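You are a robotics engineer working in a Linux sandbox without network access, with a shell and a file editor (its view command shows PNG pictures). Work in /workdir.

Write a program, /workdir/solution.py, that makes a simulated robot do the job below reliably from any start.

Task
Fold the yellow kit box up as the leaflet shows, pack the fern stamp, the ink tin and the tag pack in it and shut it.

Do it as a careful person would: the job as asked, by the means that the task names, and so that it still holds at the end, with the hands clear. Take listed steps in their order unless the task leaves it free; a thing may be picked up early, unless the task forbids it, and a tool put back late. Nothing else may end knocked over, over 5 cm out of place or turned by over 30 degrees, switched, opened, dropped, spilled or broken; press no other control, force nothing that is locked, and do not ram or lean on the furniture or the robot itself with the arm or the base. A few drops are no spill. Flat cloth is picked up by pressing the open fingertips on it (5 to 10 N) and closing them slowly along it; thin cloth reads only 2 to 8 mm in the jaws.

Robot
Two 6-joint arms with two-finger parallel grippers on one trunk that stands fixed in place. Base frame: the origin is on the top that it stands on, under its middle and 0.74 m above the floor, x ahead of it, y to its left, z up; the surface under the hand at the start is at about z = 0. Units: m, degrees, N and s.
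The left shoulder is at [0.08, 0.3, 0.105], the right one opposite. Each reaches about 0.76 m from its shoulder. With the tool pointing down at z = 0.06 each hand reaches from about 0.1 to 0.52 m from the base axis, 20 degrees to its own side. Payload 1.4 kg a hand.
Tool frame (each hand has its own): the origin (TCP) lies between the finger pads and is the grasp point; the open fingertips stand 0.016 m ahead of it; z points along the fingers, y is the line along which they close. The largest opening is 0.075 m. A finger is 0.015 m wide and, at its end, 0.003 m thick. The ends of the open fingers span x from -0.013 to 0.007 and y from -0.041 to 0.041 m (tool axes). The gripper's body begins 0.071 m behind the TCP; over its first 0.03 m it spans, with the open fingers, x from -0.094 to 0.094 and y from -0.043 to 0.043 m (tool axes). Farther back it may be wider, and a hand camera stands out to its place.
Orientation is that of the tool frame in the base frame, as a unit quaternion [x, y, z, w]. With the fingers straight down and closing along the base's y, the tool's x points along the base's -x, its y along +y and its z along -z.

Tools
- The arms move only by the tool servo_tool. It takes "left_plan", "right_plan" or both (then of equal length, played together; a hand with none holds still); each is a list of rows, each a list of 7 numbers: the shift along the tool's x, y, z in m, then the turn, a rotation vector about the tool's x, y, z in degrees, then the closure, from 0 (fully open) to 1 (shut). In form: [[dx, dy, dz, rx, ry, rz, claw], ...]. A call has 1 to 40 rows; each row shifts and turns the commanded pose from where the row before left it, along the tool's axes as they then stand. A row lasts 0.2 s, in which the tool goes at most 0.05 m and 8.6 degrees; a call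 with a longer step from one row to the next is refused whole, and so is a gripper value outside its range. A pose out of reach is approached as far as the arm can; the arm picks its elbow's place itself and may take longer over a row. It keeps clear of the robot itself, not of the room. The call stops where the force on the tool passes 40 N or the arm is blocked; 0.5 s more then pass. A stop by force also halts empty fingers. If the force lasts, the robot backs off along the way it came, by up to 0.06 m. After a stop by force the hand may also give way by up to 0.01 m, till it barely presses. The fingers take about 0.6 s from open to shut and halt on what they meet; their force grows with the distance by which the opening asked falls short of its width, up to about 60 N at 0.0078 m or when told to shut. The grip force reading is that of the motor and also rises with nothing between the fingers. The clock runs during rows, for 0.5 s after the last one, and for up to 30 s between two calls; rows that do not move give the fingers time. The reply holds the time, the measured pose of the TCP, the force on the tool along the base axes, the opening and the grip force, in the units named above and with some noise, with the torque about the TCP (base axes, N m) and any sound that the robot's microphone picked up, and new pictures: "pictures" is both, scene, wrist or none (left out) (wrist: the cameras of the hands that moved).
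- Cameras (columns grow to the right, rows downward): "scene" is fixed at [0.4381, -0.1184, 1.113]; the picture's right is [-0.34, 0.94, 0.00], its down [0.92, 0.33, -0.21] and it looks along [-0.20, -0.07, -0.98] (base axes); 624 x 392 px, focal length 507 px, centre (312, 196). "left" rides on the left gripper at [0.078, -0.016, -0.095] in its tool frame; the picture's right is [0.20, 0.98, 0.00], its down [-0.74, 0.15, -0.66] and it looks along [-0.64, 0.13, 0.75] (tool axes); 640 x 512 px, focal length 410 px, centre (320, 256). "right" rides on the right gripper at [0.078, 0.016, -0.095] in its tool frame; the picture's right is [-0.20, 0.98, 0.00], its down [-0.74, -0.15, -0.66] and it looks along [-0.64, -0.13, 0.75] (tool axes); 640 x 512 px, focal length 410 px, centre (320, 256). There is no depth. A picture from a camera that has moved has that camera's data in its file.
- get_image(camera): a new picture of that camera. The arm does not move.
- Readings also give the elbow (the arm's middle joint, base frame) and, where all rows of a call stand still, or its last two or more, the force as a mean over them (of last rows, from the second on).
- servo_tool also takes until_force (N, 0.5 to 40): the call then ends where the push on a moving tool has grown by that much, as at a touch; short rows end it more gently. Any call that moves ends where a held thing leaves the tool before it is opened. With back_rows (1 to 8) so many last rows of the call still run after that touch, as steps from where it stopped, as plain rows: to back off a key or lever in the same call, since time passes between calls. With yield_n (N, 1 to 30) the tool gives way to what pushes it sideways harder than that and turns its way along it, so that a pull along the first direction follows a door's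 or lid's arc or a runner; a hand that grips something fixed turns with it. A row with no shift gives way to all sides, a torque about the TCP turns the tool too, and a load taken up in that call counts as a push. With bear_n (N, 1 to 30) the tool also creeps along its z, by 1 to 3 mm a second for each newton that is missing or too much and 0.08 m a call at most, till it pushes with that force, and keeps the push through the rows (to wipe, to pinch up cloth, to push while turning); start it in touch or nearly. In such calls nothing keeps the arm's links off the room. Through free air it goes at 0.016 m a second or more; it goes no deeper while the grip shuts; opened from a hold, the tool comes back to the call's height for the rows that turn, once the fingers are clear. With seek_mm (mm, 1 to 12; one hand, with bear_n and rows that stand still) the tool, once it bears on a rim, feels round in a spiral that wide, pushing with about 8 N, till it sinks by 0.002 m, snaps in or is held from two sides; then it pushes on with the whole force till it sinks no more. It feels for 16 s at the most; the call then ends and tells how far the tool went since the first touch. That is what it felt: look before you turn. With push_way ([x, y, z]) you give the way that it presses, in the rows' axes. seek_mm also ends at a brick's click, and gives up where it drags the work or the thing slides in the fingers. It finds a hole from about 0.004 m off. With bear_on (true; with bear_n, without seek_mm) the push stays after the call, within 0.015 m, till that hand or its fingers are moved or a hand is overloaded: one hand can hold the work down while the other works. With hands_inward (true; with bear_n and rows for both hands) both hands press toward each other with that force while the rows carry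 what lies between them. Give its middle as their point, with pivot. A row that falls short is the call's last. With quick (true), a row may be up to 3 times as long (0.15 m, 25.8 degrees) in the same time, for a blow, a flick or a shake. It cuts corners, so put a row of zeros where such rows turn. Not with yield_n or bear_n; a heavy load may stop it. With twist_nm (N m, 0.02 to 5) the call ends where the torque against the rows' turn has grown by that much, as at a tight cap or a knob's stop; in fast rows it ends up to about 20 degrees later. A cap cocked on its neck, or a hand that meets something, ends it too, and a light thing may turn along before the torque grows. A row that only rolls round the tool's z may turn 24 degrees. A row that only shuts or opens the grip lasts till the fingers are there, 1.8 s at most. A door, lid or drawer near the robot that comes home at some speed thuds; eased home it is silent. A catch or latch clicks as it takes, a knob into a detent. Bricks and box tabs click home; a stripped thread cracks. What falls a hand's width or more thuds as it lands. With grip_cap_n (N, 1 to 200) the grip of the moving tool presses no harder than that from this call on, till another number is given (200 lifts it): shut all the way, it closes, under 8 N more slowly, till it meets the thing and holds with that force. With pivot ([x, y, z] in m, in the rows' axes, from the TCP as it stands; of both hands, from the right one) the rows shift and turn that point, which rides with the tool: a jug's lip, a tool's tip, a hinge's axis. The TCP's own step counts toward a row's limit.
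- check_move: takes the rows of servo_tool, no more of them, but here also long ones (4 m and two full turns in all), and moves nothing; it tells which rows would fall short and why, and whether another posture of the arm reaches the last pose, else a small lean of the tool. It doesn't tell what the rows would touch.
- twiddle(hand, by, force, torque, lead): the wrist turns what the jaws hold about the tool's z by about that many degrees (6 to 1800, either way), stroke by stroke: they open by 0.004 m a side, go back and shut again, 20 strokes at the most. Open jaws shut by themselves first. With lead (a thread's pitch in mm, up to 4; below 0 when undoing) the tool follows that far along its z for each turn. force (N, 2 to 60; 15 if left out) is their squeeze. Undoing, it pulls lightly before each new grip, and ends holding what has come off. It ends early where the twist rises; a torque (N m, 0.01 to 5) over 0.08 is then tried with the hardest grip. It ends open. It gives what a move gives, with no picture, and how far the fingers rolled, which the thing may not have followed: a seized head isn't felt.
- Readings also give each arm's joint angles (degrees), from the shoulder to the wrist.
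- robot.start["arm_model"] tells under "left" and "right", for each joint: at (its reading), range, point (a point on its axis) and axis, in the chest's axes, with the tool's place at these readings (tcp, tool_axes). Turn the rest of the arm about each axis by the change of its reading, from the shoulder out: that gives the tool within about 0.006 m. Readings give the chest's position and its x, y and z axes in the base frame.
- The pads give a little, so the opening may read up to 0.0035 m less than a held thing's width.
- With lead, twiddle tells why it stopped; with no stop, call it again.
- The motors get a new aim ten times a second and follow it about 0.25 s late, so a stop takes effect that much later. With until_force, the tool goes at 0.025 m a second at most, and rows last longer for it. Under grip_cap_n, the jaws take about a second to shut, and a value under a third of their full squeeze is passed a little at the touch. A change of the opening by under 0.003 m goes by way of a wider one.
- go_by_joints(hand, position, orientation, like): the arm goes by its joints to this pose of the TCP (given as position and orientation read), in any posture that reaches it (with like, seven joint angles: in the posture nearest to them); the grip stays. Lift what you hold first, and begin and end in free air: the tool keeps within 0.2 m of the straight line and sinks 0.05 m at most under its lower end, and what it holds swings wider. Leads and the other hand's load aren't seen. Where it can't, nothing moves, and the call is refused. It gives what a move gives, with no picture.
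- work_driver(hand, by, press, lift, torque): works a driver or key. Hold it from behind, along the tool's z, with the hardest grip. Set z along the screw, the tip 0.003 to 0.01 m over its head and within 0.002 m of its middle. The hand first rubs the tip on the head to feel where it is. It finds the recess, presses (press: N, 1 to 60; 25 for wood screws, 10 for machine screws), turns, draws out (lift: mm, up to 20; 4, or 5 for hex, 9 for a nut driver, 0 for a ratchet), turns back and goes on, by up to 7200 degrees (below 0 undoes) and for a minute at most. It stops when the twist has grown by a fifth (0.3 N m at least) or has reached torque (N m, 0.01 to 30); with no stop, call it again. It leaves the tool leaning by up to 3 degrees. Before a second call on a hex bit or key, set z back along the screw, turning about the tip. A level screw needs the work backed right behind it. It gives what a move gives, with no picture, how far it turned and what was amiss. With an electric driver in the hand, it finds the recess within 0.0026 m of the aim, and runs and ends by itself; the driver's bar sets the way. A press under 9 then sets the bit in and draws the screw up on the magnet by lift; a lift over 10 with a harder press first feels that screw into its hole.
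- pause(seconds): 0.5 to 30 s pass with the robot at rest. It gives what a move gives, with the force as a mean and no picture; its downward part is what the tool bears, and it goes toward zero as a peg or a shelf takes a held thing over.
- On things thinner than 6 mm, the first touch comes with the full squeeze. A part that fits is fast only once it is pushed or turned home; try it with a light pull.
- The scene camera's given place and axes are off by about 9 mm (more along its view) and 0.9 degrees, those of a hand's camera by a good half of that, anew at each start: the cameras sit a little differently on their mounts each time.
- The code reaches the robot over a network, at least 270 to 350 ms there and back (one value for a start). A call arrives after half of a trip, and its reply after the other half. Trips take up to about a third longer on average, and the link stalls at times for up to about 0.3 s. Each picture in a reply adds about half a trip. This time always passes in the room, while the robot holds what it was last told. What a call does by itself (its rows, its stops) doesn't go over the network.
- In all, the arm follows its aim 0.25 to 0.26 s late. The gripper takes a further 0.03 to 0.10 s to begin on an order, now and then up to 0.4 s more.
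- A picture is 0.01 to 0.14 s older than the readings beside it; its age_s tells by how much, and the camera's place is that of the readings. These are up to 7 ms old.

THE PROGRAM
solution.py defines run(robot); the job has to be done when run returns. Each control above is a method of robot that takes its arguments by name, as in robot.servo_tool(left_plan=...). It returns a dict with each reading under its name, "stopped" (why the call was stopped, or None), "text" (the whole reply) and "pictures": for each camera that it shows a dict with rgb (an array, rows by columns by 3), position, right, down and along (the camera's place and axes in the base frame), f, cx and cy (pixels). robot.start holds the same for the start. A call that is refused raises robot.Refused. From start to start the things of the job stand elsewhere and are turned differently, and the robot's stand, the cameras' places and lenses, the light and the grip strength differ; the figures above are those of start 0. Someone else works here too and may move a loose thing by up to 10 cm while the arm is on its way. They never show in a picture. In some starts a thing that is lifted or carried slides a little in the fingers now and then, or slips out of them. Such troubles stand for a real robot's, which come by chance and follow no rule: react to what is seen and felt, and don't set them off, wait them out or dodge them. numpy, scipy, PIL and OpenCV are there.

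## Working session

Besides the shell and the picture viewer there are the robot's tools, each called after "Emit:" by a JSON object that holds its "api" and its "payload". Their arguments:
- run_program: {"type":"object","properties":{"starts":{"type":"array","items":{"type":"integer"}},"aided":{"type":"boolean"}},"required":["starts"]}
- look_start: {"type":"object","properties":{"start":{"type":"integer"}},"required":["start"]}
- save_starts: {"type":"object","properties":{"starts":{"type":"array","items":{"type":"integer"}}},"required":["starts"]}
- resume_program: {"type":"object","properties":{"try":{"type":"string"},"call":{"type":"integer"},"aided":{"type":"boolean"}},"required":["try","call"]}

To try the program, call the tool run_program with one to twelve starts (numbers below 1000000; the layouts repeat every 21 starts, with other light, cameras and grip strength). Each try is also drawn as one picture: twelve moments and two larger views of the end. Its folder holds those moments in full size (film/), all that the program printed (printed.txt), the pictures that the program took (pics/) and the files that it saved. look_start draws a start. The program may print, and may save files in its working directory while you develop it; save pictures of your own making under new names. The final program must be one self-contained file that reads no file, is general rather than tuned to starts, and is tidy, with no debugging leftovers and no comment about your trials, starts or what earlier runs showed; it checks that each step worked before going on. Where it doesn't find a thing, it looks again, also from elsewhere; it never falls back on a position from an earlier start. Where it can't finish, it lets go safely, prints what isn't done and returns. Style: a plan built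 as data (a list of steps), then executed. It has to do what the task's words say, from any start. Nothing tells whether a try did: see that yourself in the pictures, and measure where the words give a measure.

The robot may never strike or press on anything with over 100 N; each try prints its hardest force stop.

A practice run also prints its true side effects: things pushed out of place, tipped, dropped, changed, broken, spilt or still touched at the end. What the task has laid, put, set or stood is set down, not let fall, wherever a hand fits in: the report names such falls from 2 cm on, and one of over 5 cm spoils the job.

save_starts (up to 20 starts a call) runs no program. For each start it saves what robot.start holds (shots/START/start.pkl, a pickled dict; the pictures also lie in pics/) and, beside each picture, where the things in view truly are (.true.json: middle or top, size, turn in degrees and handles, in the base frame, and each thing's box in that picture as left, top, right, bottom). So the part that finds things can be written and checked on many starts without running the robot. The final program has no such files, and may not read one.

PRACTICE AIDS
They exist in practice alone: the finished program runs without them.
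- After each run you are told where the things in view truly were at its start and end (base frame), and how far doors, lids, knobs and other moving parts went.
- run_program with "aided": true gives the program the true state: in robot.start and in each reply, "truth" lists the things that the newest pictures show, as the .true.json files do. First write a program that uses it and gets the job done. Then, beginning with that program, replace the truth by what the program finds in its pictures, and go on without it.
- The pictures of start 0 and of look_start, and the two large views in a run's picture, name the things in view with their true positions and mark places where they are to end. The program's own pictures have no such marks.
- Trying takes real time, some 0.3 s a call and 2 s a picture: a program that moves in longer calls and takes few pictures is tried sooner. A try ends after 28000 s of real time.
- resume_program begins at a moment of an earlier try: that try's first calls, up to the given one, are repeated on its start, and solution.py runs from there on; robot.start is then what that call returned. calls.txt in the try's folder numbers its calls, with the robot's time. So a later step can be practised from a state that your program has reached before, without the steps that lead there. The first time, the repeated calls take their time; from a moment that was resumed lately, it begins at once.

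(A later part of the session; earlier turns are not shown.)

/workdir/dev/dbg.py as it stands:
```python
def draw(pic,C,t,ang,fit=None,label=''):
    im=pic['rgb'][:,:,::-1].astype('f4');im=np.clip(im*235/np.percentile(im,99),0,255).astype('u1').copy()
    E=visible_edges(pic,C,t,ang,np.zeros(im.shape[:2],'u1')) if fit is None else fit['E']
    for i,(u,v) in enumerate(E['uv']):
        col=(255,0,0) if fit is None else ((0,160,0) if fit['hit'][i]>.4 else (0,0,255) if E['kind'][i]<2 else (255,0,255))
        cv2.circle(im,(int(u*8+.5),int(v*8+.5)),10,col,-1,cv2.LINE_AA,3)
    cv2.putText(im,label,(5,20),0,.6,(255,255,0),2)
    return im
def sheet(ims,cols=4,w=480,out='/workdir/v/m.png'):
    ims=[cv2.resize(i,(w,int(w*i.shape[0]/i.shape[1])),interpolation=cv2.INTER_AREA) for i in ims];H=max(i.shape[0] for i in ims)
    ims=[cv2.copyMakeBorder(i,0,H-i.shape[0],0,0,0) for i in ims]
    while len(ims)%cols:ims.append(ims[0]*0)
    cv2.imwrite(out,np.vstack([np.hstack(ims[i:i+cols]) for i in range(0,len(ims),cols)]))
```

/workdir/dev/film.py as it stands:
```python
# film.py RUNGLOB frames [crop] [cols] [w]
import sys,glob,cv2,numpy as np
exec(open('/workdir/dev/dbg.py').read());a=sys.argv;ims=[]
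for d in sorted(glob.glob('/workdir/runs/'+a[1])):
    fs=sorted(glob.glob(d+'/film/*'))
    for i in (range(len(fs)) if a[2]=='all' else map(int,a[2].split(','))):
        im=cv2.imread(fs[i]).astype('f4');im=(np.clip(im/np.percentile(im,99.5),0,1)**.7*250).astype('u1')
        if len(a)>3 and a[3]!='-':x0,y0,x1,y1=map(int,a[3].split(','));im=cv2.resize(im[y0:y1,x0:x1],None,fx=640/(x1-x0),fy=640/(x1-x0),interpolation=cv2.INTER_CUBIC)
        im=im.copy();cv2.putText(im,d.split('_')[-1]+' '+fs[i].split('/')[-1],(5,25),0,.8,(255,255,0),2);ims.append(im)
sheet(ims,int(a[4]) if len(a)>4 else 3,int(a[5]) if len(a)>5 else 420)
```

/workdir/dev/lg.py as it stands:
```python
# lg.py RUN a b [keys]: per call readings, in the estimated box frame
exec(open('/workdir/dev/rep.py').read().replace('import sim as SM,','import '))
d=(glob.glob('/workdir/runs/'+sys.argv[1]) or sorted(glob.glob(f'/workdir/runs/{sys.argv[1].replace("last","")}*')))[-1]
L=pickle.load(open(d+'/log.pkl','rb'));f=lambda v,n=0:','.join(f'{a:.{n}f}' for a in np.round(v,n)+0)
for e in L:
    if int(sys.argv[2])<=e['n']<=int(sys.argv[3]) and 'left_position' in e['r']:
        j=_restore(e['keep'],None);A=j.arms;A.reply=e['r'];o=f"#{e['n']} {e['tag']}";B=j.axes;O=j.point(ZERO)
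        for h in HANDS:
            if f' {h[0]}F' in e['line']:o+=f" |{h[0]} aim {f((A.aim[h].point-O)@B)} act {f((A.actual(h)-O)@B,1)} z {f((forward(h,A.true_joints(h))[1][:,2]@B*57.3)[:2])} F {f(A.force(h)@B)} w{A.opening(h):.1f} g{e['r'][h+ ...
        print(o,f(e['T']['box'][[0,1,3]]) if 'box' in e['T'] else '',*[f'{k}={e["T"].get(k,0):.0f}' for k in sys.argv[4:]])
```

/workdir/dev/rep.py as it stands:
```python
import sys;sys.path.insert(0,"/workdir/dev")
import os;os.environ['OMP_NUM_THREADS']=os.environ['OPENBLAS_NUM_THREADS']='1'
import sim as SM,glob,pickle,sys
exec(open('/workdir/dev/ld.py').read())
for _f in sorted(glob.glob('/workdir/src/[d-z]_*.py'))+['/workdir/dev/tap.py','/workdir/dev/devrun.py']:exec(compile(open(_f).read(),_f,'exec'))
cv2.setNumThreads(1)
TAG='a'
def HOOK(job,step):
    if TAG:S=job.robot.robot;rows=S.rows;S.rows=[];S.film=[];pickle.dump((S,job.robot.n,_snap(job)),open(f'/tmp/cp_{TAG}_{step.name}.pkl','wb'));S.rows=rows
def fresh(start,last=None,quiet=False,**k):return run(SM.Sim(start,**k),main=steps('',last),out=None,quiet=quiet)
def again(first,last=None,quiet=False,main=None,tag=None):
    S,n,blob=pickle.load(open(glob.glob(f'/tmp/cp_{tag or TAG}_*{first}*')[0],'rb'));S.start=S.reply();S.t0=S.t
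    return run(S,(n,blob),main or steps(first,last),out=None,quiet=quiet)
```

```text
truly, at the start (base frame, m): yellow kit box middle [0.26, 0.002, 0.002], turned -26.0 degrees; fern stamp middle [0.439, -0.33, 0.015], turned 85.0 degrees; yellow kit box inside top [0.261, 0.003, 0.003], turned -26.0 degrees; ink tin middle [0.351, -0.322, 0.015], turned 85.0 degrees; tag pack middle [0.263, -0.314, 0.015], turned 85.0 degrees; yellow kit box lid flap middle [0.388, 0.259, 0.006], turned to -0.0 degrees (shut 90.0, open 0.0); goods board middle [0.351, -0.322, 0.003], turned 85.0 degrees; yellow t-shirt middle [0.3, 0.334, 0.033], its own corners (two of the hem, then the upper outer ends) [[0.333, 0.312, 0.001], [0.332, 0.332, 0.003], [0.284, 0.424, 0.001], [0.362, 0.268, 0.008]], the middle of its top edge [0.189, 0.3, 0.004], 20% lying open; yellow kit box lid middle [0.347, 0.177, 0.004], turned to 0.6 degrees (shut 90.0, open 0.0); yellow kit box left lid wing middle [0.259, 0.225, 0.004], turned to -0.0 degrees (shut 90.0, open 0.0); yellow kit box right lid wing middle [0.439, 0.136, 0.004], turned to -0.0 degrees (shut 90.0, open 0.0); yellow kit box right front ear middle [0.314, -0.139, 0.002], turned to 0.0 degrees (shut 90.0, open 0.0); orange t-shirt middle [0.325, -0.494, 0.032], its own corners (two of the hem, then the upper outer ends) [[0.293, -0.472, 0.001], [0.293, -0.492, 0.003], [0.341, -0.584, 0.001], [0.261, -0.432, 0.006]], the middle of its top edge [0.436, -0.46, 0.004], 21% lying open; yellow kit box back wall middle [0.305, 0.092, 0.002], turned to 0.7 degrees (shut 90.0, open 0.0); yellow kit box left back ear middle [0.206, 0.14, 0.002], turned to -0.0 degrees (shut 90.0, open 0.0); yellow kit box right back ear middle [0.404, 0.042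, 0.002], turned to 0.0 degrees (shut 90.0, open 0.0)
truly, at the end (base frame, m): yellow kit box middle [0.435, 0.342, -0.674], turned 163.0 degrees; fern stamp middle [0.441, -0.336, 0.015], turned 90.0 degrees; yellow kit box inside top [0.435, 0.341, -0.671], turned 163.0 degrees; ink tin middle [0.353, -0.336, 0.015], turned 90.0 degrees; tag pack middle [0.265, -0.336, 0.015], turned 90.0 degrees; baren knob middle [0.205, -0.68, 0.017], turned -90.0 degrees; folded teal t-shirt middle [0.075, -0.525, 0.031], turned 91.0 degrees; folded teal t-shirt middle [0.065, -0.529, 0.01], turned 89.0 degrees; orange t-shirt middle [0.325, -0.494, 0.032], its own corners (two of the hem, then the upper outer ends) [[0.293, -0.472, 0.001], [0.293, -0.492, 0.003], [0.341, -0.584, 0.001], [0.261, -0.432, 0.006]], the middle of its top edge [0.436, -0.46, 0.004], 21% lying open; baren cover middle [0.175, -0.785, 0.011], turned 90.0 degrees; goods board middle [0.353, -0.336, 0.003], turned 90.0 degrees; baren sole middle [0.15, -0.95, 0.044], turned 90.0 degrees
truly, parts that move: yellow kit box lid flap turns from 90 (shut) to 0 (open) degrees: -0 at the start, -4.7 to 0.1 on the way, 0 at the end; yellow kit box lid turns from 90 (shut) to 0 (open) degrees: 0.6 at the start, -122 to 0.9 on the way, -48.6 at the end; yellow kit box left lid wing turns from 90 (shut) to 0 (open) degrees: -0 at the start, -1 to -0 on the way, -1 at the end; yellow kit box right lid wing turns from 90 (shut) to 0 (open) degrees: -0 at the start, -0 to -0 on the way, -0 at the end; yellow kit box right front ear turns from 90 (shut) to 0 (open) degrees: 0 at the start, -69.1 to 0 on the way, -32.9 at the end; yellow kit box back wall turns from 90 (shut) to 0 (open) degrees: 0.7 at the start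, -13.9 to 0.8 on the way, -1.6 at the end; yellow kit box left back ear turns from 90 (shut) to 0 (open) degrees: -0 at the start, -0 to 0.2 on the way, 0.2 at the end; yellow kit box right back ear turns from 90 (shut) to 0 (open) degrees: 0 at the start, -69.1 to 0.1 on the way, -33.2 at the end

start 6: the program ran to its end; ended at 1211 s after 576 calls; force stops 0; side effects: none; picture: runs/075_start6/film.png
truly, at the start (base frame, m): yellow kit box middle [0.281, -0.19, 0.002], turned 10.0 degrees; fern stamp middle [0.337, -0.471, 0.015], turned 87.0 degrees; yellow kit box inside top [0.28, -0.188, 0.003], turned 10.0 degrees; ink tin middle [0.249, -0.465, 0.015], turned 87.0 degrees; tag pack middle [0.161, -0.46, 0.015], turned 87.0 degrees; folded teal t-shirt middle [0.075, -0.675, 0.031], turned 91.0 degrees; orange t-shirt middle [0.325, -0.644, 0.032], its own corners (two of the hem, then the upper outer ends) [[0.293, -0.622, 0.001], [0.293, -0.642, 0.003], [0.341, -0.734, 0.001], [0.261, -0.582, 0.006]], the middle of its top edge [0.436, -0.61, 0.004], 21% lying open; folded teal t-shirt middle [0.065, -0.679, 0.01], turned 89.0 degrees; yellow t-shirt middle [0.3, 0.184, 0.032], its own corners (two of the hem, then the upper outer ends) [[0.332, 0.162, 0.001], [0.332, 0.182, 0.003], [0.284, 0.274, 0.001], [0.364, 0.122, 0.006]], the middle of its top edge [0.189, 0.15, 0.004], 21% lying open; goods board middle [0.249, -0.465, 0.003], turned 87.0 degrees; baren knob middle [0.205, -0.83, 0.017], turned -90.0 degrees; yellow kit box lid flap middle [0.23, 0.093, 0.003], turned to 0.0 degrees (shut 90.0, open 0.0); yellow kit box right lid wing middle [0.344, 0.024, 0.002], turned to -0.0 degrees (shut 90.0, open 0.0);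 baren cover middle [0.175, -0.935, 0.011], turned 90.0 degrees; yellow kit box inner wall middle [0.308, -0.342, 0.002], turned to 0.0 degrees (shut 90.0, open 0.0); yellow kit box left front ear middle [0.19, -0.31, 0.002], turned to -0.0 degrees (shut 90.0, open 0.0)
truly, at the end (base frame, m): yellow kit box middle [0.284, -0.056, 0.002], turned -88.0 degrees; fern stamp middle [0.34, -0.489, 0.015], turned 88.0 degrees; yellow kit box inside top [0.286, -0.056, 0.003], turned -88.0 degrees; ink tin middle [0.252, -0.487, 0.015], turned 88.0 degrees; tag pack middle [0.164, -0.484, 0.015], turned 88.0 degrees; yellow t-shirt middle [0.3, 0.184, 0.032], its own corners (two of the hem, then the upper outer ends) [[0.332, 0.162, 0.001], [0.332, 0.182, 0.003], [0.284, 0.274, 0.001], [0.364, 0.122, 0.006]], the middle of its top edge [0.188, 0.15, 0.004], 21% lying open; yellow kit box left side middle [0.281, 0.03, 0.026], turned to 89.4 degrees (shut 90.0, open 0.0); yellow kit box wall top middle [0.211, -0.059, 0.049], turned to 92.6 degrees (shut 90.0, open 0.0); yellow kit box left front ear middle [0.209, -0.001, 0.026], turned to 89.6 degrees (shut 90.0, open 0.0); yellow kit box right side middle [0.287, -0.143, 0.026], turned to 89.5 degrees (shut 90.0, open 0.0); yellow kit box front wall middle [0.207, -0.059, 0.026], turned to 89.4 degrees (shut 90.0, open 0.0); yellow kit box inner wall middle [0.214, -0.059, 0.026], turned to 86.5 degrees (shut 90.0, open 0.0); yellow kit box left back ear middle [0.357, 0.006, 0.026], turned to 87.2 degrees (shut 90.0, open 0.0); yellow kit box right back ear middle [0.36, -0.114, 0.026], turned to 87.6 degrees (shut 90.0, open 0.0); yellow kit box back wall middle [0.385, -0.053, 0.002], turned to 1.0 degrees (shut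 90.0, open 0.0); yellow kit box left lid wing middle [0.48, 0.039, 0.019], turned to 65.4 degrees (shut 90.0, open 0.0)
truly, parts that move: yellow kit box lid flap turns from 90 (shut) to 0 (open) degrees: 0 at the start, 0 to 165.7 on the way, 97.2 at the end; yellow kit box right lid wing turns from 90 (shut) to 0 (open) degrees: -0 at the start, -0 to 106.5 on the way, 61 at the end; yellow kit box inner wall turns from 90 (shut) to 0 (open) degrees: 0 at the start, -0.5 to 111.2 on the way, 86.5 at the end; yellow kit box left front ear turns from 90 (shut) to 0 (open) degrees: -0 at the start, -47.7 to 154 on the way, 89.6 at the end; yellow kit box back wall turns from 90 (shut) to 0 (open) degrees: 0.1 at the start, -1.3 to 1.3 on the way, 1 at the end; yellow kit box right side turns from 90 (shut) to 0 (open) degrees: -0 at the start, -0 to 144.9 on the way, 89.5 at the end; yellow kit box right back ear turns from 90 (shut) to 0 (open) degrees: 0 at the start, -24.1 to 152 on the way, 87.6 at the end; yellow kit box left side turns from 90 (shut) to 0 (open) degrees: 0 at the start, 0 to 151.9 on the way, 89.4 at the end

start 8: the program ran to its end; ended at 271 s after 129 calls; force stops 0; side effects: none; picture: runs/075_start8/film.png
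truly, at the start (base frame, m): yellow kit box middle [0.202, -0.104, 0.002], turned -2.0 degrees; fern stamp middle [0.346, -0.433, 0.015], turned 84.0 degrees; yellow kit box inside top [0.202, -0.103, 0.003], turned -2.0 degrees; ink tin middle [0.258, -0.424, 0.015], turned 84.0 degrees; tag pack middle [0.171, -0.414, 0.015], turned 84.0 degrees; orange t-shirt middle [0.272, -0.601, 0.03], its own corners (two of the hem, then the upper outer ends) [[0.243, -0.572, 0.001], [0.243, -0.592, 0.003], [0.291, -0.685, 0.001], [0.211, -0.532, 0.006]], the middle of its top edge [0.384, -0.557, 0.007], 21% lying open; yellow t-shirt middle [0.25, 0.234, 0.033], its own corners (two of the hem, then the upper outer ends) [[0.282, 0.212, 0.001], [0.282, 0.232, 0.003], [0.234, 0.324, 0.001], [0.313, 0.173, 0.007]], the middle of its top edge [0.137, 0.201, 0.008], 20% lying open; folded teal t-shirt middle [0.025, -0.625, 0.031], turned 91.0 degrees; baren knob middle [0.155, -0.78, 0.017], turned -90.0 degrees; goods board middle [0.258, -0.424, 0.003], turned 84.0 degrees; yellow kit box lid flap middle [0.209, 0.183, 0.005], turned to -0.0 degrees (shut 90.0, open 0.0); yellow kit box right lid wing middle [0.307, 0.092, 0.004], turned to -0.0 degrees (shut 90.0, open 0.0); baren cover middle [0.125, -0.885, 0.011], turned 90.0 degrees; yellow kit box lid middle [0.207, 0.092, 0.004], turned to 0.6 degrees (shut 90.0, open 0.0); yellow kit box right back ear middle [0.315, -0.007, 0.002], turned to -0.0 degrees (shut 90.0, open 0.0); yellow kit box left lid wing middle [0.107, 0.097, 0.004], turned to -0.0 degrees (shut 90.0, open 0.0)
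truly, at the end (base frame, m): yellow kit box middle [0.224, -0.079, 0.061], turned -2.0 degrees; fern stamp middle [0.35, -0.48, 0.015], turned 84.0 degrees; yellow kit box inside top [0.224, -0.078, 0.063], turned -2.0 degrees; ink tin middle [0.263, -0.47, 0.015], turned 83.0 degrees; tag pack middle [0.176, -0.46, 0.015], turned 83.0 degrees; orange t-shirt middle [0.271, -0.602, 0.03], its own corners (two of the hem, then the upper outer ends) [[0.243, -0.573, 0.001], [0.243, -0.592, 0.003], [0.291, -0.685, 0.001], [0.211, -0.534, 0.006]], the middle of its top edge [0.384, -0.557, 0.007], 21% lying open; goods board middle [0.263, -0.471, 0.003], turned 83.0 degrees; folded teal t-shirt middle [0.025, -0.625, 0.031], turned 91.0 degrees; folded teal t-shirt middle [0.015, -0.629, 0.01], turned 89.0 degrees; yellow t-shirt middle [0.297, 0.216, 0.032], its own corners (two of the hem, then the upper outer ends) [[0.363, 0.245, 0.001], [0.365, 0.228, 0.002], [0.318, 0.26, 0.01], [0.296, 0.19, 0.006]], the middle of its top edge [0.219, 0.205, 0.006], 16% lying open; baren knob middle [0.155, -0.78, 0.017], turned -90.0 degrees; yellow kit box lid flap middle [0.235, 0.181, 0.018], turned to 1.1 degrees (shut 90.0, open 0.0); yellow kit box right lid wing middle [0.328, 0.102, 0.072], turned to -1.5 degrees (shut 90.0, open 0.0); yellow kit box lid middle [0.228, 0.102, 0.063], turned to -45.8 degrees (shut 90.0, open 0.0); yellow kit box inner wall middle [0.225, -0.227, 0.016], turned to 1.2 degrees (shut 90.0, open 0.0); yellow kit box right back ear middle [0.32, 0.006, 0.123], turned to -15.9 degrees (shut 90.0, open 0.0)
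truly, parts that move: yellow kit box lid flap turns from 90 (shut) to 0 (open) degrees: -0 at the start, -3.5 to 4.1 on the way, 1.1 at the end; yellow kit box right lid wing turns from 90 (shut) to 0 (open) degrees: -0 at the start, -1.5 to -0 on the way, -1.5 at the end; yellow kit box lid turns from 90 (shut) to 0 (open) degrees: 0.6 at the start, -91.5 to 3.4 on the way, -45.8 at the end; yellow kit box right back ear turns from 90 (shut) to 0 (open) degrees: -0 at the start, -35.9 to 0.1 on the way, -15.9 at the end; yellow kit box left lid wing turns from 90 (shut) to 0 (open) degrees: -0 at the start, -0 to -0 on the way, -0 at the end; yellow kit box back wall turns from 90 (shut) to 0 (open) degrees: 0.6 at the start, -19 to 4.2 on the way, -2.6 at the end; yellow kit box left side turns from 90 (shut) to 0 (open) degrees: 0 at the start, 0 to 0.3 on the way, 0.2 at the end; yellow kit box left back ear turns from 90 (shut) to 0 (open) degrees: -0 at the start, -0 to 0.5 on the way, 0.4 at the end

start 9: the program ran to its end; ended at 1447 s after 653 calls; force stops 0; side effects: goods board was pushed out of place; picture: runs/075_start9/film.png
truly, at the start (base frame, m): yellow kit box middle [0.251, -0.153, 0.002], turned 10.0 degrees; fern stamp middle [0.301, -0.481, 0.015], turned 72.0 degrees; yellow kit box inside top [0.251, -0.151, 0.003], turned 10.0 degrees; ink tin middle [0.217, -0.455, 0.015], turned 72.0 degrees; tag pack middle [0.133, -0.428, 0.015], turned 72.0 degrees; folded teal t-shirt middle [0.075, -0.675, 0.031], turned 91.0 degrees; orange t-shirt middle [0.325, -0.644, 0.032], its own corners (two of the hem, then the upper outer ends) [[0.293, -0.622, 0.001], [0.293, -0.642, 0.003], [0.341, -0.734, 0.001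], [0.261, -0.582, 0.006]], the middle of its top edge [0.436, -0.61, 0.004], 21% lying open; yellow t-shirt middle [0.3, 0.184, 0.032], its own corners (two of the hem, then the upper outer ends) [[0.332, 0.162, 0.001], [0.332, 0.182, 0.003], [0.284, 0.274, 0.001], [0.365, 0.122, 0.006]], the middle of its top edge [0.188, 0.151, 0.007], 21% lying open; folded teal t-shirt middle [0.065, -0.679, 0.01], turned 89.0 degrees; goods board middle [0.217, -0.455, 0.003], turned 72.0 degrees; baren knob middle [0.205, -0.83, 0.017], turned -90.0 degrees; yellow kit box right lid wing middle [0.315, 0.061, 0.003], turned to 0.0 degrees (shut 90.0, open 0.0); yellow kit box lid flap middle [0.2, 0.13, 0.004], turned to -0.0 degrees (shut 90.0, open 0.0); yellow kit box lid middle [0.216, 0.04, 0.003], turned to 0.6 degrees (shut 90.0, open 0.0); yellow kit box inner wall middle [0.278, -0.306, 0.002], turned to 0.0 degrees (shut 90.0, open 0.0); yellow kit box right back ear middle [0.342, -0.035, 0.002], turned to 0.0 degrees (shut 90.0, open 0.0)
truly, at the end (base frame, m): yellow kit box middle [0.279, -0.059, 0.002], turned -87.0 degrees; fern stamp middle [0.301, -0.548, 0.015], turned 86.0 degrees; yellow kit box inside top [0.281, -0.059, 0.003], turned -87.0 degrees; ink tin middle [0.209, -0.573, 0.015], turned 75.0 degrees; tag pack middle [0.126, -0.518, 0.015], turned 78.0 degrees; yellow kit box wall top middle [0.206, -0.064, 0.05], turned to 90.3 degrees (shut 90.0, open 0.0); yellow kit box right side middle [0.284, -0.146, 0.026], turned to 89.9 degrees (shut 90.0, open 0.0); yellow kit box left side middle [0.274, 0.027, 0.026], turned to 90.3 degrees (shut 90.0, open 0.0); yellow t-shirt middle [0.317, 0.222, 0.034], its own corners (two of the hem, then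 the upper outer ends) [[0.339, 0.233, 0.001], [0.335, 0.254, 0.002], [0.23, 0.26, 0.001], [0.365, 0.102, 0.011]], the middle of its top edge [0.27, 0.156, 0.003], 19% lying open; yellow kit box front wall middle [0.202, -0.064, 0.026], turned to 89.4 degrees (shut 90.0, open 0.0); yellow kit box left front ear middle [0.202, -0.007, 0.025], turned to 89.6 degrees (shut 90.0, open 0.0); yellow kit box inner wall middle [0.21, -0.063, 0.026], turned to 88.8 degrees (shut 90.0, open 0.0); yellow kit box left back ear middle [0.349, 0.004, 0.025], turned to 88.9 degrees (shut 90.0, open 0.0); yellow kit box right back ear middle [0.355, -0.114, 0.026], turned to 91.3 degrees (shut 90.0, open 0.0); yellow kit box back wall middle [0.38, -0.053, 0.002], turned to 0.0 degrees (shut 90.0, open 0.0); yellow kit box left lid wing middle [0.473, 0.044, 0.017], turned to 59.3 degrees (shut 90.0, open 0.0)
truly, parts that move: yellow kit box right lid wing turns from 90 (shut) to 0 (open) degrees: 0 at the start, 0 to 104.1 on the way, 59.7 at the end; yellow kit box lid flap turns from 90 (shut) to 0 (open) degrees: -0 at the start, -0.5 to 149.9 on the way, 87.3 at the end; yellow kit box lid turns from 90 (shut) to 0 (open) degrees: 0.6 at the start, -1 to 1.5 on the way, -0 at the end; yellow kit box inner wall turns from 90 (shut) to 0 (open) degrees: 0 at the start, -0.6 to 112.6 on the way, 88.8 at the end; yellow kit box right back ear turns from 90 (shut) to 0 (open) degrees: 0 at the start, -65.7 to 158 on the way, 91.3 at the end; yellow kit box left front ear turns from 90 (shut) to 0 (open) degrees: 0.4 at the start, -39.2 to 154.8 on the way, 89.6 at the end; yellow kit box back wall turns from 90 (shut) to 0 (open) degrees: 0.2 at the start, -3 to 2.3 on the way, 0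 at the end; yellow kit box left side turns from 90 (shut) to 0 (open) degrees: 0.1 at the start, 0.1 to 149.6 on the way, 90.3 at the end

start 10: the program ran to its end; ended at 1232 s after 577 calls; force stops 0; side effects: none; picture: runs/075_start10/film.png
truly, at the start (base frame, m): yellow kit box middle [0.278, -0.139, 0.002], turned -22.0 degrees; fern stamp middle [0.402, -0.389, 0.015], turned 90.0 degrees; yellow kit box inside top [0.279, -0.138, 0.003], turned -22.0 degrees; ink tin middle [0.314, -0.389, 0.015], turned 90.0 degrees; tag pack middle [0.226, -0.389, 0.015], turned 90.0 degrees; yellow t-shirt middle [0.3, 0.284, 0.032], its own corners (two of the hem, then the upper outer ends) [[0.332, 0.262, 0.001], [0.332, 0.282, 0.003], [0.284, 0.374, 0.001], [0.364, 0.222, 0.006]], the middle of its top edge [0.189, 0.25, 0.004], 21% lying open; yellow kit box right front ear middle [0.342, -0.276, 0.002], turned to -0.0 degrees (shut 90.0, open 0.0); yellow kit box right side middle [0.381, -0.181, 0.002], turned to 0.0 degrees (shut 90.0, open 0.0); goods board middle [0.314, -0.389, 0.003], turned 90.0 degrees; yellow kit box lid flap middle [0.387, 0.126, 0.002], turned to 0.0 degrees (shut 90.0, open 0.0); yellow kit box front wall middle [0.24, -0.233, 0.002], turned to -0.0 degrees (shut 90.0, open 0.0); yellow kit box wall top middle [0.23, -0.258, 0.002], turned to -0.0 degrees (shut 90.0, open 0.0); yellow kit box inner wall middle [0.22, -0.283, 0.002], turned to 0.0 degrees (shut 90.0, open 0.0); yellow kit box right back ear middle [0.419, -0.088, 0.002], turned to 0.0 degrees (shut 90.0, open 0.0); orange t-shirt middle [0.325, -0.544, 0.032], its own corners (two of the hem, then the upper outer ends) [[0.293,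 -0.522, 0.001], [0.293, -0.542, 0.003], [0.341, -0.634, 0.001], [0.261, -0.482, 0.006]], the middle of its top edge [0.436, -0.51, 0.004], 21% lying open; yellow kit box left lid wing middle [0.261, 0.083, 0.002], turned to 0.0 degrees (shut 90.0, open 0.0)
truly, at the end (base frame, m): yellow kit box middle [0.283, -0.047, 0.002], turned -89.0 degrees; fern stamp middle [0.402, -0.389, 0.015], turned 90.0 degrees; yellow kit box inside top [0.284, -0.047, 0.003], turned -89.0 degrees; ink tin middle [0.314, -0.389, 0.015], turned 90.0 degrees; tag pack middle [0.226, -0.389, 0.015], turned 90.0 degrees; yellow kit box right side middle [0.284, -0.133, 0.026], turned to 90.2 degrees (shut 90.0, open 0.0); yellow kit box wall top middle [0.209, -0.048, 0.049], turned to 92.7 degrees (shut 90.0, open 0.0); yellow kit box left side middle [0.281, 0.04, 0.026], turned to 89.6 degrees (shut 90.0, open 0.0); yellow kit box left front ear middle [0.208, 0.009, 0.026], turned to 89.6 degrees (shut 90.0, open 0.0); yellow kit box front wall middle [0.206, -0.048, 0.026], turned to 89.4 degrees (shut 90.0, open 0.0); yellow kit box inner wall middle [0.213, -0.048, 0.026], turned to 86.5 degrees (shut 90.0, open 0.0); yellow t-shirt middle [0.3, 0.284, 0.032], its own corners (two of the hem, then the upper outer ends) [[0.332, 0.262, 0.001], [0.332, 0.282, 0.003], [0.284, 0.374, 0.001], [0.364, 0.222, 0.006]], the middle of its top edge [0.189, 0.25, 0.004], 21% lying open; yellow kit box left back ear middle [0.354, 0.014, 0.026], turned to 91.1 degrees (shut 90.0, open 0.0); yellow kit box right back ear middle [0.358, -0.105, 0.025], turned to 87.8 degrees (shut 90.0, open 0.0); goods board middle [0.314, -0.389, 0.003], turned 90.0 degrees; yellow kit box back wall middle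 [0.383, -0.045, 0.003], turned to 4.3 degrees (shut 90.0, open 0.0)
truly, parts that move: yellow kit box right front ear turns from 90 (shut) to 0 (open) degrees: -0 at the start, -31.7 to 153.3 on the way, 89.6 at the end; yellow kit box right side turns from 90 (shut) to 0 (open) degrees: 0 at the start, 0 to 147.7 on the way, 90.2 at the end; yellow kit box lid flap turns from 90 (shut) to 0 (open) degrees: 0 at the start, 0 to 164.7 on the way, 96.6 at the end; yellow kit box front wall turns from 90 (shut) to 0 (open) degrees: -0 at the start, -0 to 91.6 on the way, 89.4 at the end; yellow kit box wall top turns from 90 (shut) to 0 (open) degrees: -0 at the start, -0 to 99.3 on the way, 92.7 at the end; yellow kit box inner wall turns from 90 (shut) to 0 (open) degrees: 0 at the start, -1.5 to 109.8 on the way, 86.5 at the end; yellow kit box right back ear turns from 90 (shut) to 0 (open) degrees: 0 at the start, -31.7 to 152 on the way, 87.8 at the end; yellow kit box left lid wing turns from 90 (shut) to 0 (open) degrees: 0 at the start, 0 to 119.8 on the way, 69.1 at the end

start 12: the program ran to its end; ended at 1193 s after 522 calls; force stops 0; side effects: none; picture: runs/075_start12/film.png
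truly, at the start (base frame, m): yellow kit box middle [0.163, -0.112, 0.002], turned -1.0 degrees; fern stamp middle [0.371, -0.436, 0.015], turned 90.0 degrees; yellow kit box inside top [0.163, -0.11, 0.003], turned -1.0 degrees; ink tin middle [0.283, -0.436, 0.015], turned 90.0 degrees; tag pack middle [0.195, -0.435, 0.015], turned 90.0 degrees; orange t-shirt middle [0.272, -0.6, 0.03], its own corners (two of the hem, then the upper outer ends) [[0.243, -0.572, 0.001], [0.243, -0.592, 0.003], [0.291, -0.685, 0.001], [0.211, -0.532, 0.006]], the middle of its top edge [0.385, -0.558, 0.006], 21% lying open; yellow t-shirt middle [0.25, 0.234, 0.032], its own corners (two of the hem, then the upper outer ends) [[0.282, 0.212, 0.001], [0.282, 0.232, 0.003], [0.234, 0.324, 0.001], [0.314, 0.172, 0.006]], the middle of its top edge [0.138, 0.2, 0.004], 21% lying open; folded teal t-shirt middle [0.025, -0.625, 0.031], turned 91.0 degrees; baren knob middle [0.155, -0.78, 0.017], turned -90.0 degrees; folded teal t-shirt middle [0.015, -0.629, 0.01], turned 89.0 degrees; goods board middle [0.283, -0.436, 0.003], turned 90.0 degrees; yellow kit box right lid wing middle [0.265, 0.086, 0.002], turned to -0.0 degrees (shut 90.0, open 0.0); yellow kit box lid flap middle [0.166, 0.175, 0.003], turned to 0.0 degrees (shut 90.0, open 0.0); yellow kit box lid middle [0.165, 0.084, 0.002], turned to 0.4 degrees (shut 90.0, open 0.0); yellow kit box right back ear middle [0.274, -0.013, 0.002], turned to -0.0 degrees (shut 90.0, open 0.0); yellow kit box inner wall middle [0.161, -0.267, 0.002], turned to 0.0 degrees (shut 90.0, open 0.0)
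truly, at the end (base frame, m): yellow kit box middle [0.284, -0.048, 0.002], turned -89.0 degrees; fern stamp middle [0.383, -0.452, 0.015], turned 103.0 degrees; yellow kit box inside top [0.286, -0.048, 0.003], turned -89.0 degrees; ink tin middle [0.297, -0.472, 0.015], turned 103.0 degrees; tag pack middle [0.213, -0.529, 0.015], turned 87.0 degrees; yellow kit box right side middle [0.286, -0.135, 0.026], turned to 90.7 degrees (shut 90.0, open 0.0); yellow kit box wall top middle [0.211, -0.05, 0.05], turned to 90.8 degrees (shut 90.0, open 0.0); yellow t-shirt middle [0.265, 0.279, 0.034], its own corners (two of the hem, then the upper outer ends) [[0.314, 0.268, 0.001], [0.306, 0.295, 0.001], [0.191, 0.351, 0.001], [0.301, 0.226, 0.007]], the middle of its top edge [0.187, 0.228, 0.005], 20% lying open; yellow kit box left side middle [0.283, 0.037, 0.026], turned to 91.3 degrees (shut 90.0, open 0.0); yellow kit box front wall middle [0.207, -0.05, 0.026], turned to 89.4 degrees (shut 90.0, open 0.0); yellow kit box inner wall middle [0.215, -0.05, 0.026], turned to 88.4 degrees (shut 90.0, open 0.0); yellow kit box left front ear middle [0.21, 0.007, 0.025], turned to 89.6 degrees (shut 90.0, open 0.0); yellow kit box right back ear middle [0.358, -0.106, 0.025], turned to 91.1 degrees (shut 90.0, open 0.0); yellow kit box left back ear middle [0.355, 0.012, 0.025], turned to 91.8 degrees (shut 90.0, open 0.0); yellow kit box left lid wing middle [0.468, 0.049, 0.06], turned to 52.0 degrees (shut 90.0, open 0.0); yellow kit box back wall middle [0.383, -0.046, 0.011], turned to 22.0 degrees (shut 90.0, open 0.0)
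truly, parts that move: yellow kit box right lid wing turns from 90 (shut) to 0 (open) degrees: -0 at the start, -0 to 105.4 on the way, 60.6 at the end; yellow kit box lid flap turns from 90 (shut) to 0 (open) degrees: 0 at the start, -0.5 to 156.5 on the way, 91.7 at the end; yellow kit box lid turns from 90 (shut) to 0 (open) degrees: 0.4 at the start, -2.7 to 0.5 on the way, -1.3 at the end; yellow kit box right back ear turns from 90 (shut) to 0 (open) degrees: -0 at the start, -71.2 to 157.1 on the way, 91.1 at the end; yellow kit box inner wall turns from 90 (shut) to 0 (open) degrees: 0 at the start, -0.6 to 112.1 on the way, 88.4 at the end; yellow kit box back wall turns from 90 (shut) to 0 (open) degrees: 0.2 at the start, -1.7 to 22 on the way, 22 at the end; yellow kit box right side turns from 90 (shut) to 0 (open) degrees: -0 at the start, -0 to 158.6 on the way, 90.7 at the end; yellow kit box left side turns from 90 (shut) to 0 (open) degrees: -0 at the start, -0 to 158.3 on the way, 91.3 at the end

start 19: the program ran to its end; ended at 1283 s after 611 calls; force stops 0; side effects: none; picture: runs/075_start19/film.png
truly, at the start (base frame, m): yellow kit box middle [0.292, -0.218, 0.002], turned -32.0 degrees; fern stamp middle [0.364, -0.483, 0.015], turned 89.0 degrees; yellow kit box inside top [0.293, -0.217, 0.003], turned -32.0 degrees; ink tin middle [0.276, -0.482, 0.015], turned 89.0 degrees; tag pack middle [0.188, -0.481, 0.015], turned 89.0 degrees; folded teal t-shirt middle [0.075, -0.675, 0.031], turned 91.0 degrees; orange t-shirt middle [0.325, -0.644, 0.032], its own corners (two of the hem, then the upper outer ends) [[0.293, -0.622, 0.001], [0.293, -0.642, 0.003], [0.341, -0.734, 0.001], [0.261, -0.582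, 0.006]], the middle of its top edge [0.436, -0.61, 0.004], 21% lying open; yellow t-shirt middle [0.3, 0.184, 0.032], its own corners (two of the hem, then the upper outer ends) [[0.332, 0.162, 0.001], [0.332, 0.182, 0.003], [0.284, 0.274, 0.001], [0.364, 0.122, 0.006]], the middle of its top edge [0.189, 0.15, 0.004], 21% lying open; goods board middle [0.276, -0.482, 0.003], turned 89.0 degrees; baren knob middle [0.205, -0.83, 0.017], turned -90.0 degrees; yellow kit box lid flap middle [0.443, 0.027, 0.002], turned to 0.0 degrees (shut 90.0, open 0.0); yellow kit box inner wall middle [0.211, -0.35, 0.002], turned to 0.0 degrees (shut 90.0, open 0.0); yellow kit box right front ear middle [0.333, -0.363, 0.002], turned to -0.0 degrees (shut 90.0, open 0.0); yellow kit box wall top middle [0.225, -0.327, 0.002], turned to -0.0 degrees (shut 90.0, open 0.0); yellow kit box left lid wing middle [0.311, 0.004, 0.002], turned to 0.0 degrees (shut 90.0, open 0.0); baren cover middle [0.175, -0.935, 0.011], turned 90.0 degrees
truly, at the end (base frame, m): yellow kit box middle [0.281, -0.052, 0.002], turned -89.0 degrees; fern stamp middle [0.364, -0.483, 0.015], turned 89.0 degrees; yellow kit box inside top [0.283, -0.052, 0.003], turned -89.0 degrees; ink tin middle [0.276, -0.482, 0.015], turned 89.0 degrees; tag pack middle [0.188, -0.481, 0.015], turned 89.0 degrees; yellow t-shirt middle [0.3, 0.184, 0.032], its own corners (two of the hem, then the upper outer ends) [[0.332, 0.162, 0.001], [0.332, 0.182, 0.003], [0.284, 0.274, 0.001], [0.364, 0.122, 0.006]], the middle of its top edge [0.188, 0.15, 0.004], 21% lying open; yellow kit box wall top middle [0.207, -0.054, 0.05], turned to 89.2 degrees (shut 90.0, open 0.0); yellow kit box right side middle [0.283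, -0.139, 0.026], turned to 90.1 degrees (shut 90.0, open 0.0); yellow kit box left side middle [0.279, 0.034, 0.026], turned to 91.1 degrees (shut 90.0, open 0.0); yellow kit box left front ear middle [0.206, 0.003, 0.025], turned to 89.6 degrees (shut 90.0, open 0.0); yellow kit box front wall middle [0.204, -0.054, 0.026], turned to 89.4 degrees (shut 90.0, open 0.0); yellow kit box inner wall middle [0.211, -0.054, 0.026], turned to 90.0 degrees (shut 90.0, open 0.0); yellow kit box left back ear middle [0.353, 0.009, 0.025], turned to 88.7 degrees (shut 90.0, open 0.0); yellow kit box right back ear middle [0.357, -0.11, 0.025], turned to 87.5 degrees (shut 90.0, open 0.0); yellow kit box back wall middle [0.382, -0.05, 0.002], turned to 0.2 degrees (shut 90.0, open 0.0); yellow kit box left lid wing middle [0.478, 0.043, 0.018], turned to 62.2 degrees (shut 90.0, open 0.0)
truly, parts that move: yellow kit box lid flap turns from 90 (shut) to 0 (open) degrees: 0 at the start, 0 to 171.3 on the way, 100.8 at the end; yellow kit box inner wall turns from 90 (shut) to 0 (open) degrees: 0 at the start, -0.5 to 113.1 on the way, 90 at the end; yellow kit box right front ear turns from 90 (shut) to 0 (open) degrees: -0 at the start, -38.3 to 152.7 on the way, 89.6 at the end; yellow kit box wall top turns from 90 (shut) to 0 (open) degrees: -0 at the start, -0 to 103.8 on the way, 89.2 at the end; yellow kit box left lid wing turns from 90 (shut) to 0 (open) degrees: 0 at the start, 0 to 108.6 on the way, 62.2 at the end; yellow kit box front wall turns from 90 (shut) to 0 (open) degrees: -0 at the start, -0 to 91.7 on the way, 89.4 at the end; yellow kit box left side turns from 90 (shut) to 0 (open) degrees: 0 at the start, 0 to 158 on the way, 91.1 at the end; yellow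 kit box back wall turns from 90 (shut) to 0 (open) degrees: -0 at the start, -0.9 to 1 on the way, 0.2 at the end
```

```bash
cd /workdir; ./s 075; sed -n '/== .*back wall/,$p' runs/075_start10/out.txt | cut -c1-150 | head -30
```

```text
runs/075_start0: @541 fold the back wall up [31m] @618 end t=1334.0 
      1 crease the left wing: the edge slips off the fingers
      1 fold the back wall up: stopped in row 4 (left hand): the force on the tool passed its limit at 40 N (the readings are from after the stop); the comman
      1 NOT DONE fold the back wall up
runs/075_start1: @21 fold the right side up [1m] @129 end t=242.5 
      2 fold the right side up: the panel does not go over
      1 NOT DONE fold the right side up
runs/075_start10: @502 fold the back wall up [27m] @577 end t=1230.3 
      1 roll the front wall over: the inner wall does not come upright
      1 NOT DONE fold the back wall up
runs/075_start12: @450 fold the back wall up [37m] @522 end t=1191.2 
      1 fold the back wall up: the box is not where it was
      1 NOT DONE fold the back wall up
runs/075_start19: @536 fold the back wall up [30m] @611 end t=1281.8 
      1 NOT DONE fold the back wall up
runs/075_start2: @530 fold the back wall up [31m] @604 end t=1329.6 
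      1 crease the left wing: the edge slips off the fingers
      1 NOT DONE fold the back wall up
runs/075_start3: @683 fold the back wall up [38m] @764 end t=1625.8 
      2 fold the right side up: stopped in row 7 (left hand): the arm was blocked (hand on something outside); the commanded pose is now the measured one
      2 crease the left wing: the edge slips off the fingers
      1 NOT DONE fold the back wall up
runs/075_start4: @496 fold the back wall up [29m] @579 end t=1250.2 
      1 NOT DONE fold the back wall up
runs/075_start5: @58 free the flap from the cloth [5m] @104 end t=214.0 
      1 free the flap from the cloth: the left arm cannot go where it should
      1 free the flap from the cloth: the box cannot be made out
      1 NOT DONE free the flap from the cloth
runs/075_start6: @489 fold the back wall up [28m] @576 end t=1209.9 
      1 NOT DONE fold the back wall up
runs/075_start8: @49 free the flap from the cloth [3m] @129 end t=270.2 
      1 free the flap from the cloth: the left arm cannot go where it should
      1 free the flap from the cloth: the right arm cannot go where it should
      1 free the flap from the cloth: the box cannot be made out
      1 NOT DONE free the flap from the cloth
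runs/075_start9: @579 fold the back wall up [44m] @653 end t=1445.3 
      1 crease the left wing: the edge slips off the fingers
      1 NOT DONE fold the back wall up
== @502 fold the back wall up [27m]
   @505 see1 0.94 -1.4,-3.7,0.6
   @509 see1 0.95 -4.5,-4.7,0.5
   @519 see3 0.91 -0.1,-3.9,-0.0 BW~-1 L~0
   @522 see1 0.94 -0.7,-4.2,-0.2 L~1
   @528 see1 0.94 -4.0,-4.9,-0.1
#533 raise_back_wall t1129 lF0,0,-2 w63  box=281,-47,2,-90,0  
   @538 see3 0.92 -0.8,-3.2,0.3 BW~-1 L~0
   @541 see1 0.95 -1.4,-3.5,0.2 L~1
   @544 see1 0.95 -3.5,-4.9,0.2
   @557 see3 0.93 -0.7,-3.8,0.4 IW~183(179) BW~-1 L~0
   @560 see1 0.95 -1.8,-4.2,0.3 IW~183(179)
   @566 see1 0.93 -3.1,-5.8,0.4 IW~183(179)
#569 raise_back_wall t1215 rF1,0,0 w0  box=283,-47,1,-89,0 BW=4 L=-3  
   @577 see3 0.92 -0.8,-3.3,-0.1 IW~183(179) BW~3 L~-1
NOT DONE fold the back wall up
== @577 end t=1230.3
```

```bash
cd /workdir; python3 dev/lg.py 075_start10 505 516 BW L RLW 2>&1 | cut -c1-170; python3 dev/film.py '075_start1[02]' 10,11 - 2 600; ls runs/075_start10/film | head -20
```

```text
#506 hold_down |l aim -16,-38,15 act -13.2,-39.1,19.3 z 15,18 F -1,0,0 w64.0 g0 279,-47,-91 BW=-0 L=0 RLW=62
#507 settle |l aim -16,-38,15 act -15.1,-38.9,16.1 z 15,18 F 0,0,1 w64.0 g0 279,-47,-91 BW=0 L=-0 RLW=62
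#508 hold_down |l aim -16,-38,3 act -20.8,-43.8,6.7 z 14,17 F 0,-1,26 w63.4 g0 279,-47,-91 BW=0 L=-0 RLW=62
#510 raise_back_wall |r aim 106,190,13 act 107.2,189.8,13.2 z -44,0 F 1,1,0 w0.0 g39 279,-47,-91 BW=0 L=-0 RLW=62
#511 raise_back_wall |r aim 92,42,107 act 86.4,35.3,107.8 z -35,-2 F 0,0,0 w0.0 g39 279,-46,-90 BW=0 L=-0 RLW=63
#512 raise_back_wall 279,-46,-90 BW=0 L=-0 RLW=63
#513 raise_back_wall |r aim 137,120,105 act 139.4,118.6,104.1 z -36,0 F 0,-2,0 w0.0 g39 279,-46,-90 BW=0 L=-0 RLW=63
#514 raise_back_wall |l aim -35,-57,87 act -35.8,-53.8,85.6 z 15,18 F -1,0,0 w64.0 g0 279,-46,-90 BW=0 L=-0 RLW=63
#515 stand_back |l aim -200,-62,150 act -198.9,-61.2,151.1 z 8,9 F 0,0,0 w0.0 g37 |r aim 141,-99,150 act 144.4,-98.0,147.7 z -5,11 F 1,1,0 w0.0 g39 279,-46,-90 BW=0 L=-0 
#516 inspect 279,-46,-90 BW=0 L=-0 RLW=63
00_0s.png
01_46s.png
02_93s.png
03_174s.png
04_263s.png
05_388s.png
06_527s.png
07_612s.png
08_746s.png
09_949s.png
10_1087s.png
11_1232s.png
```

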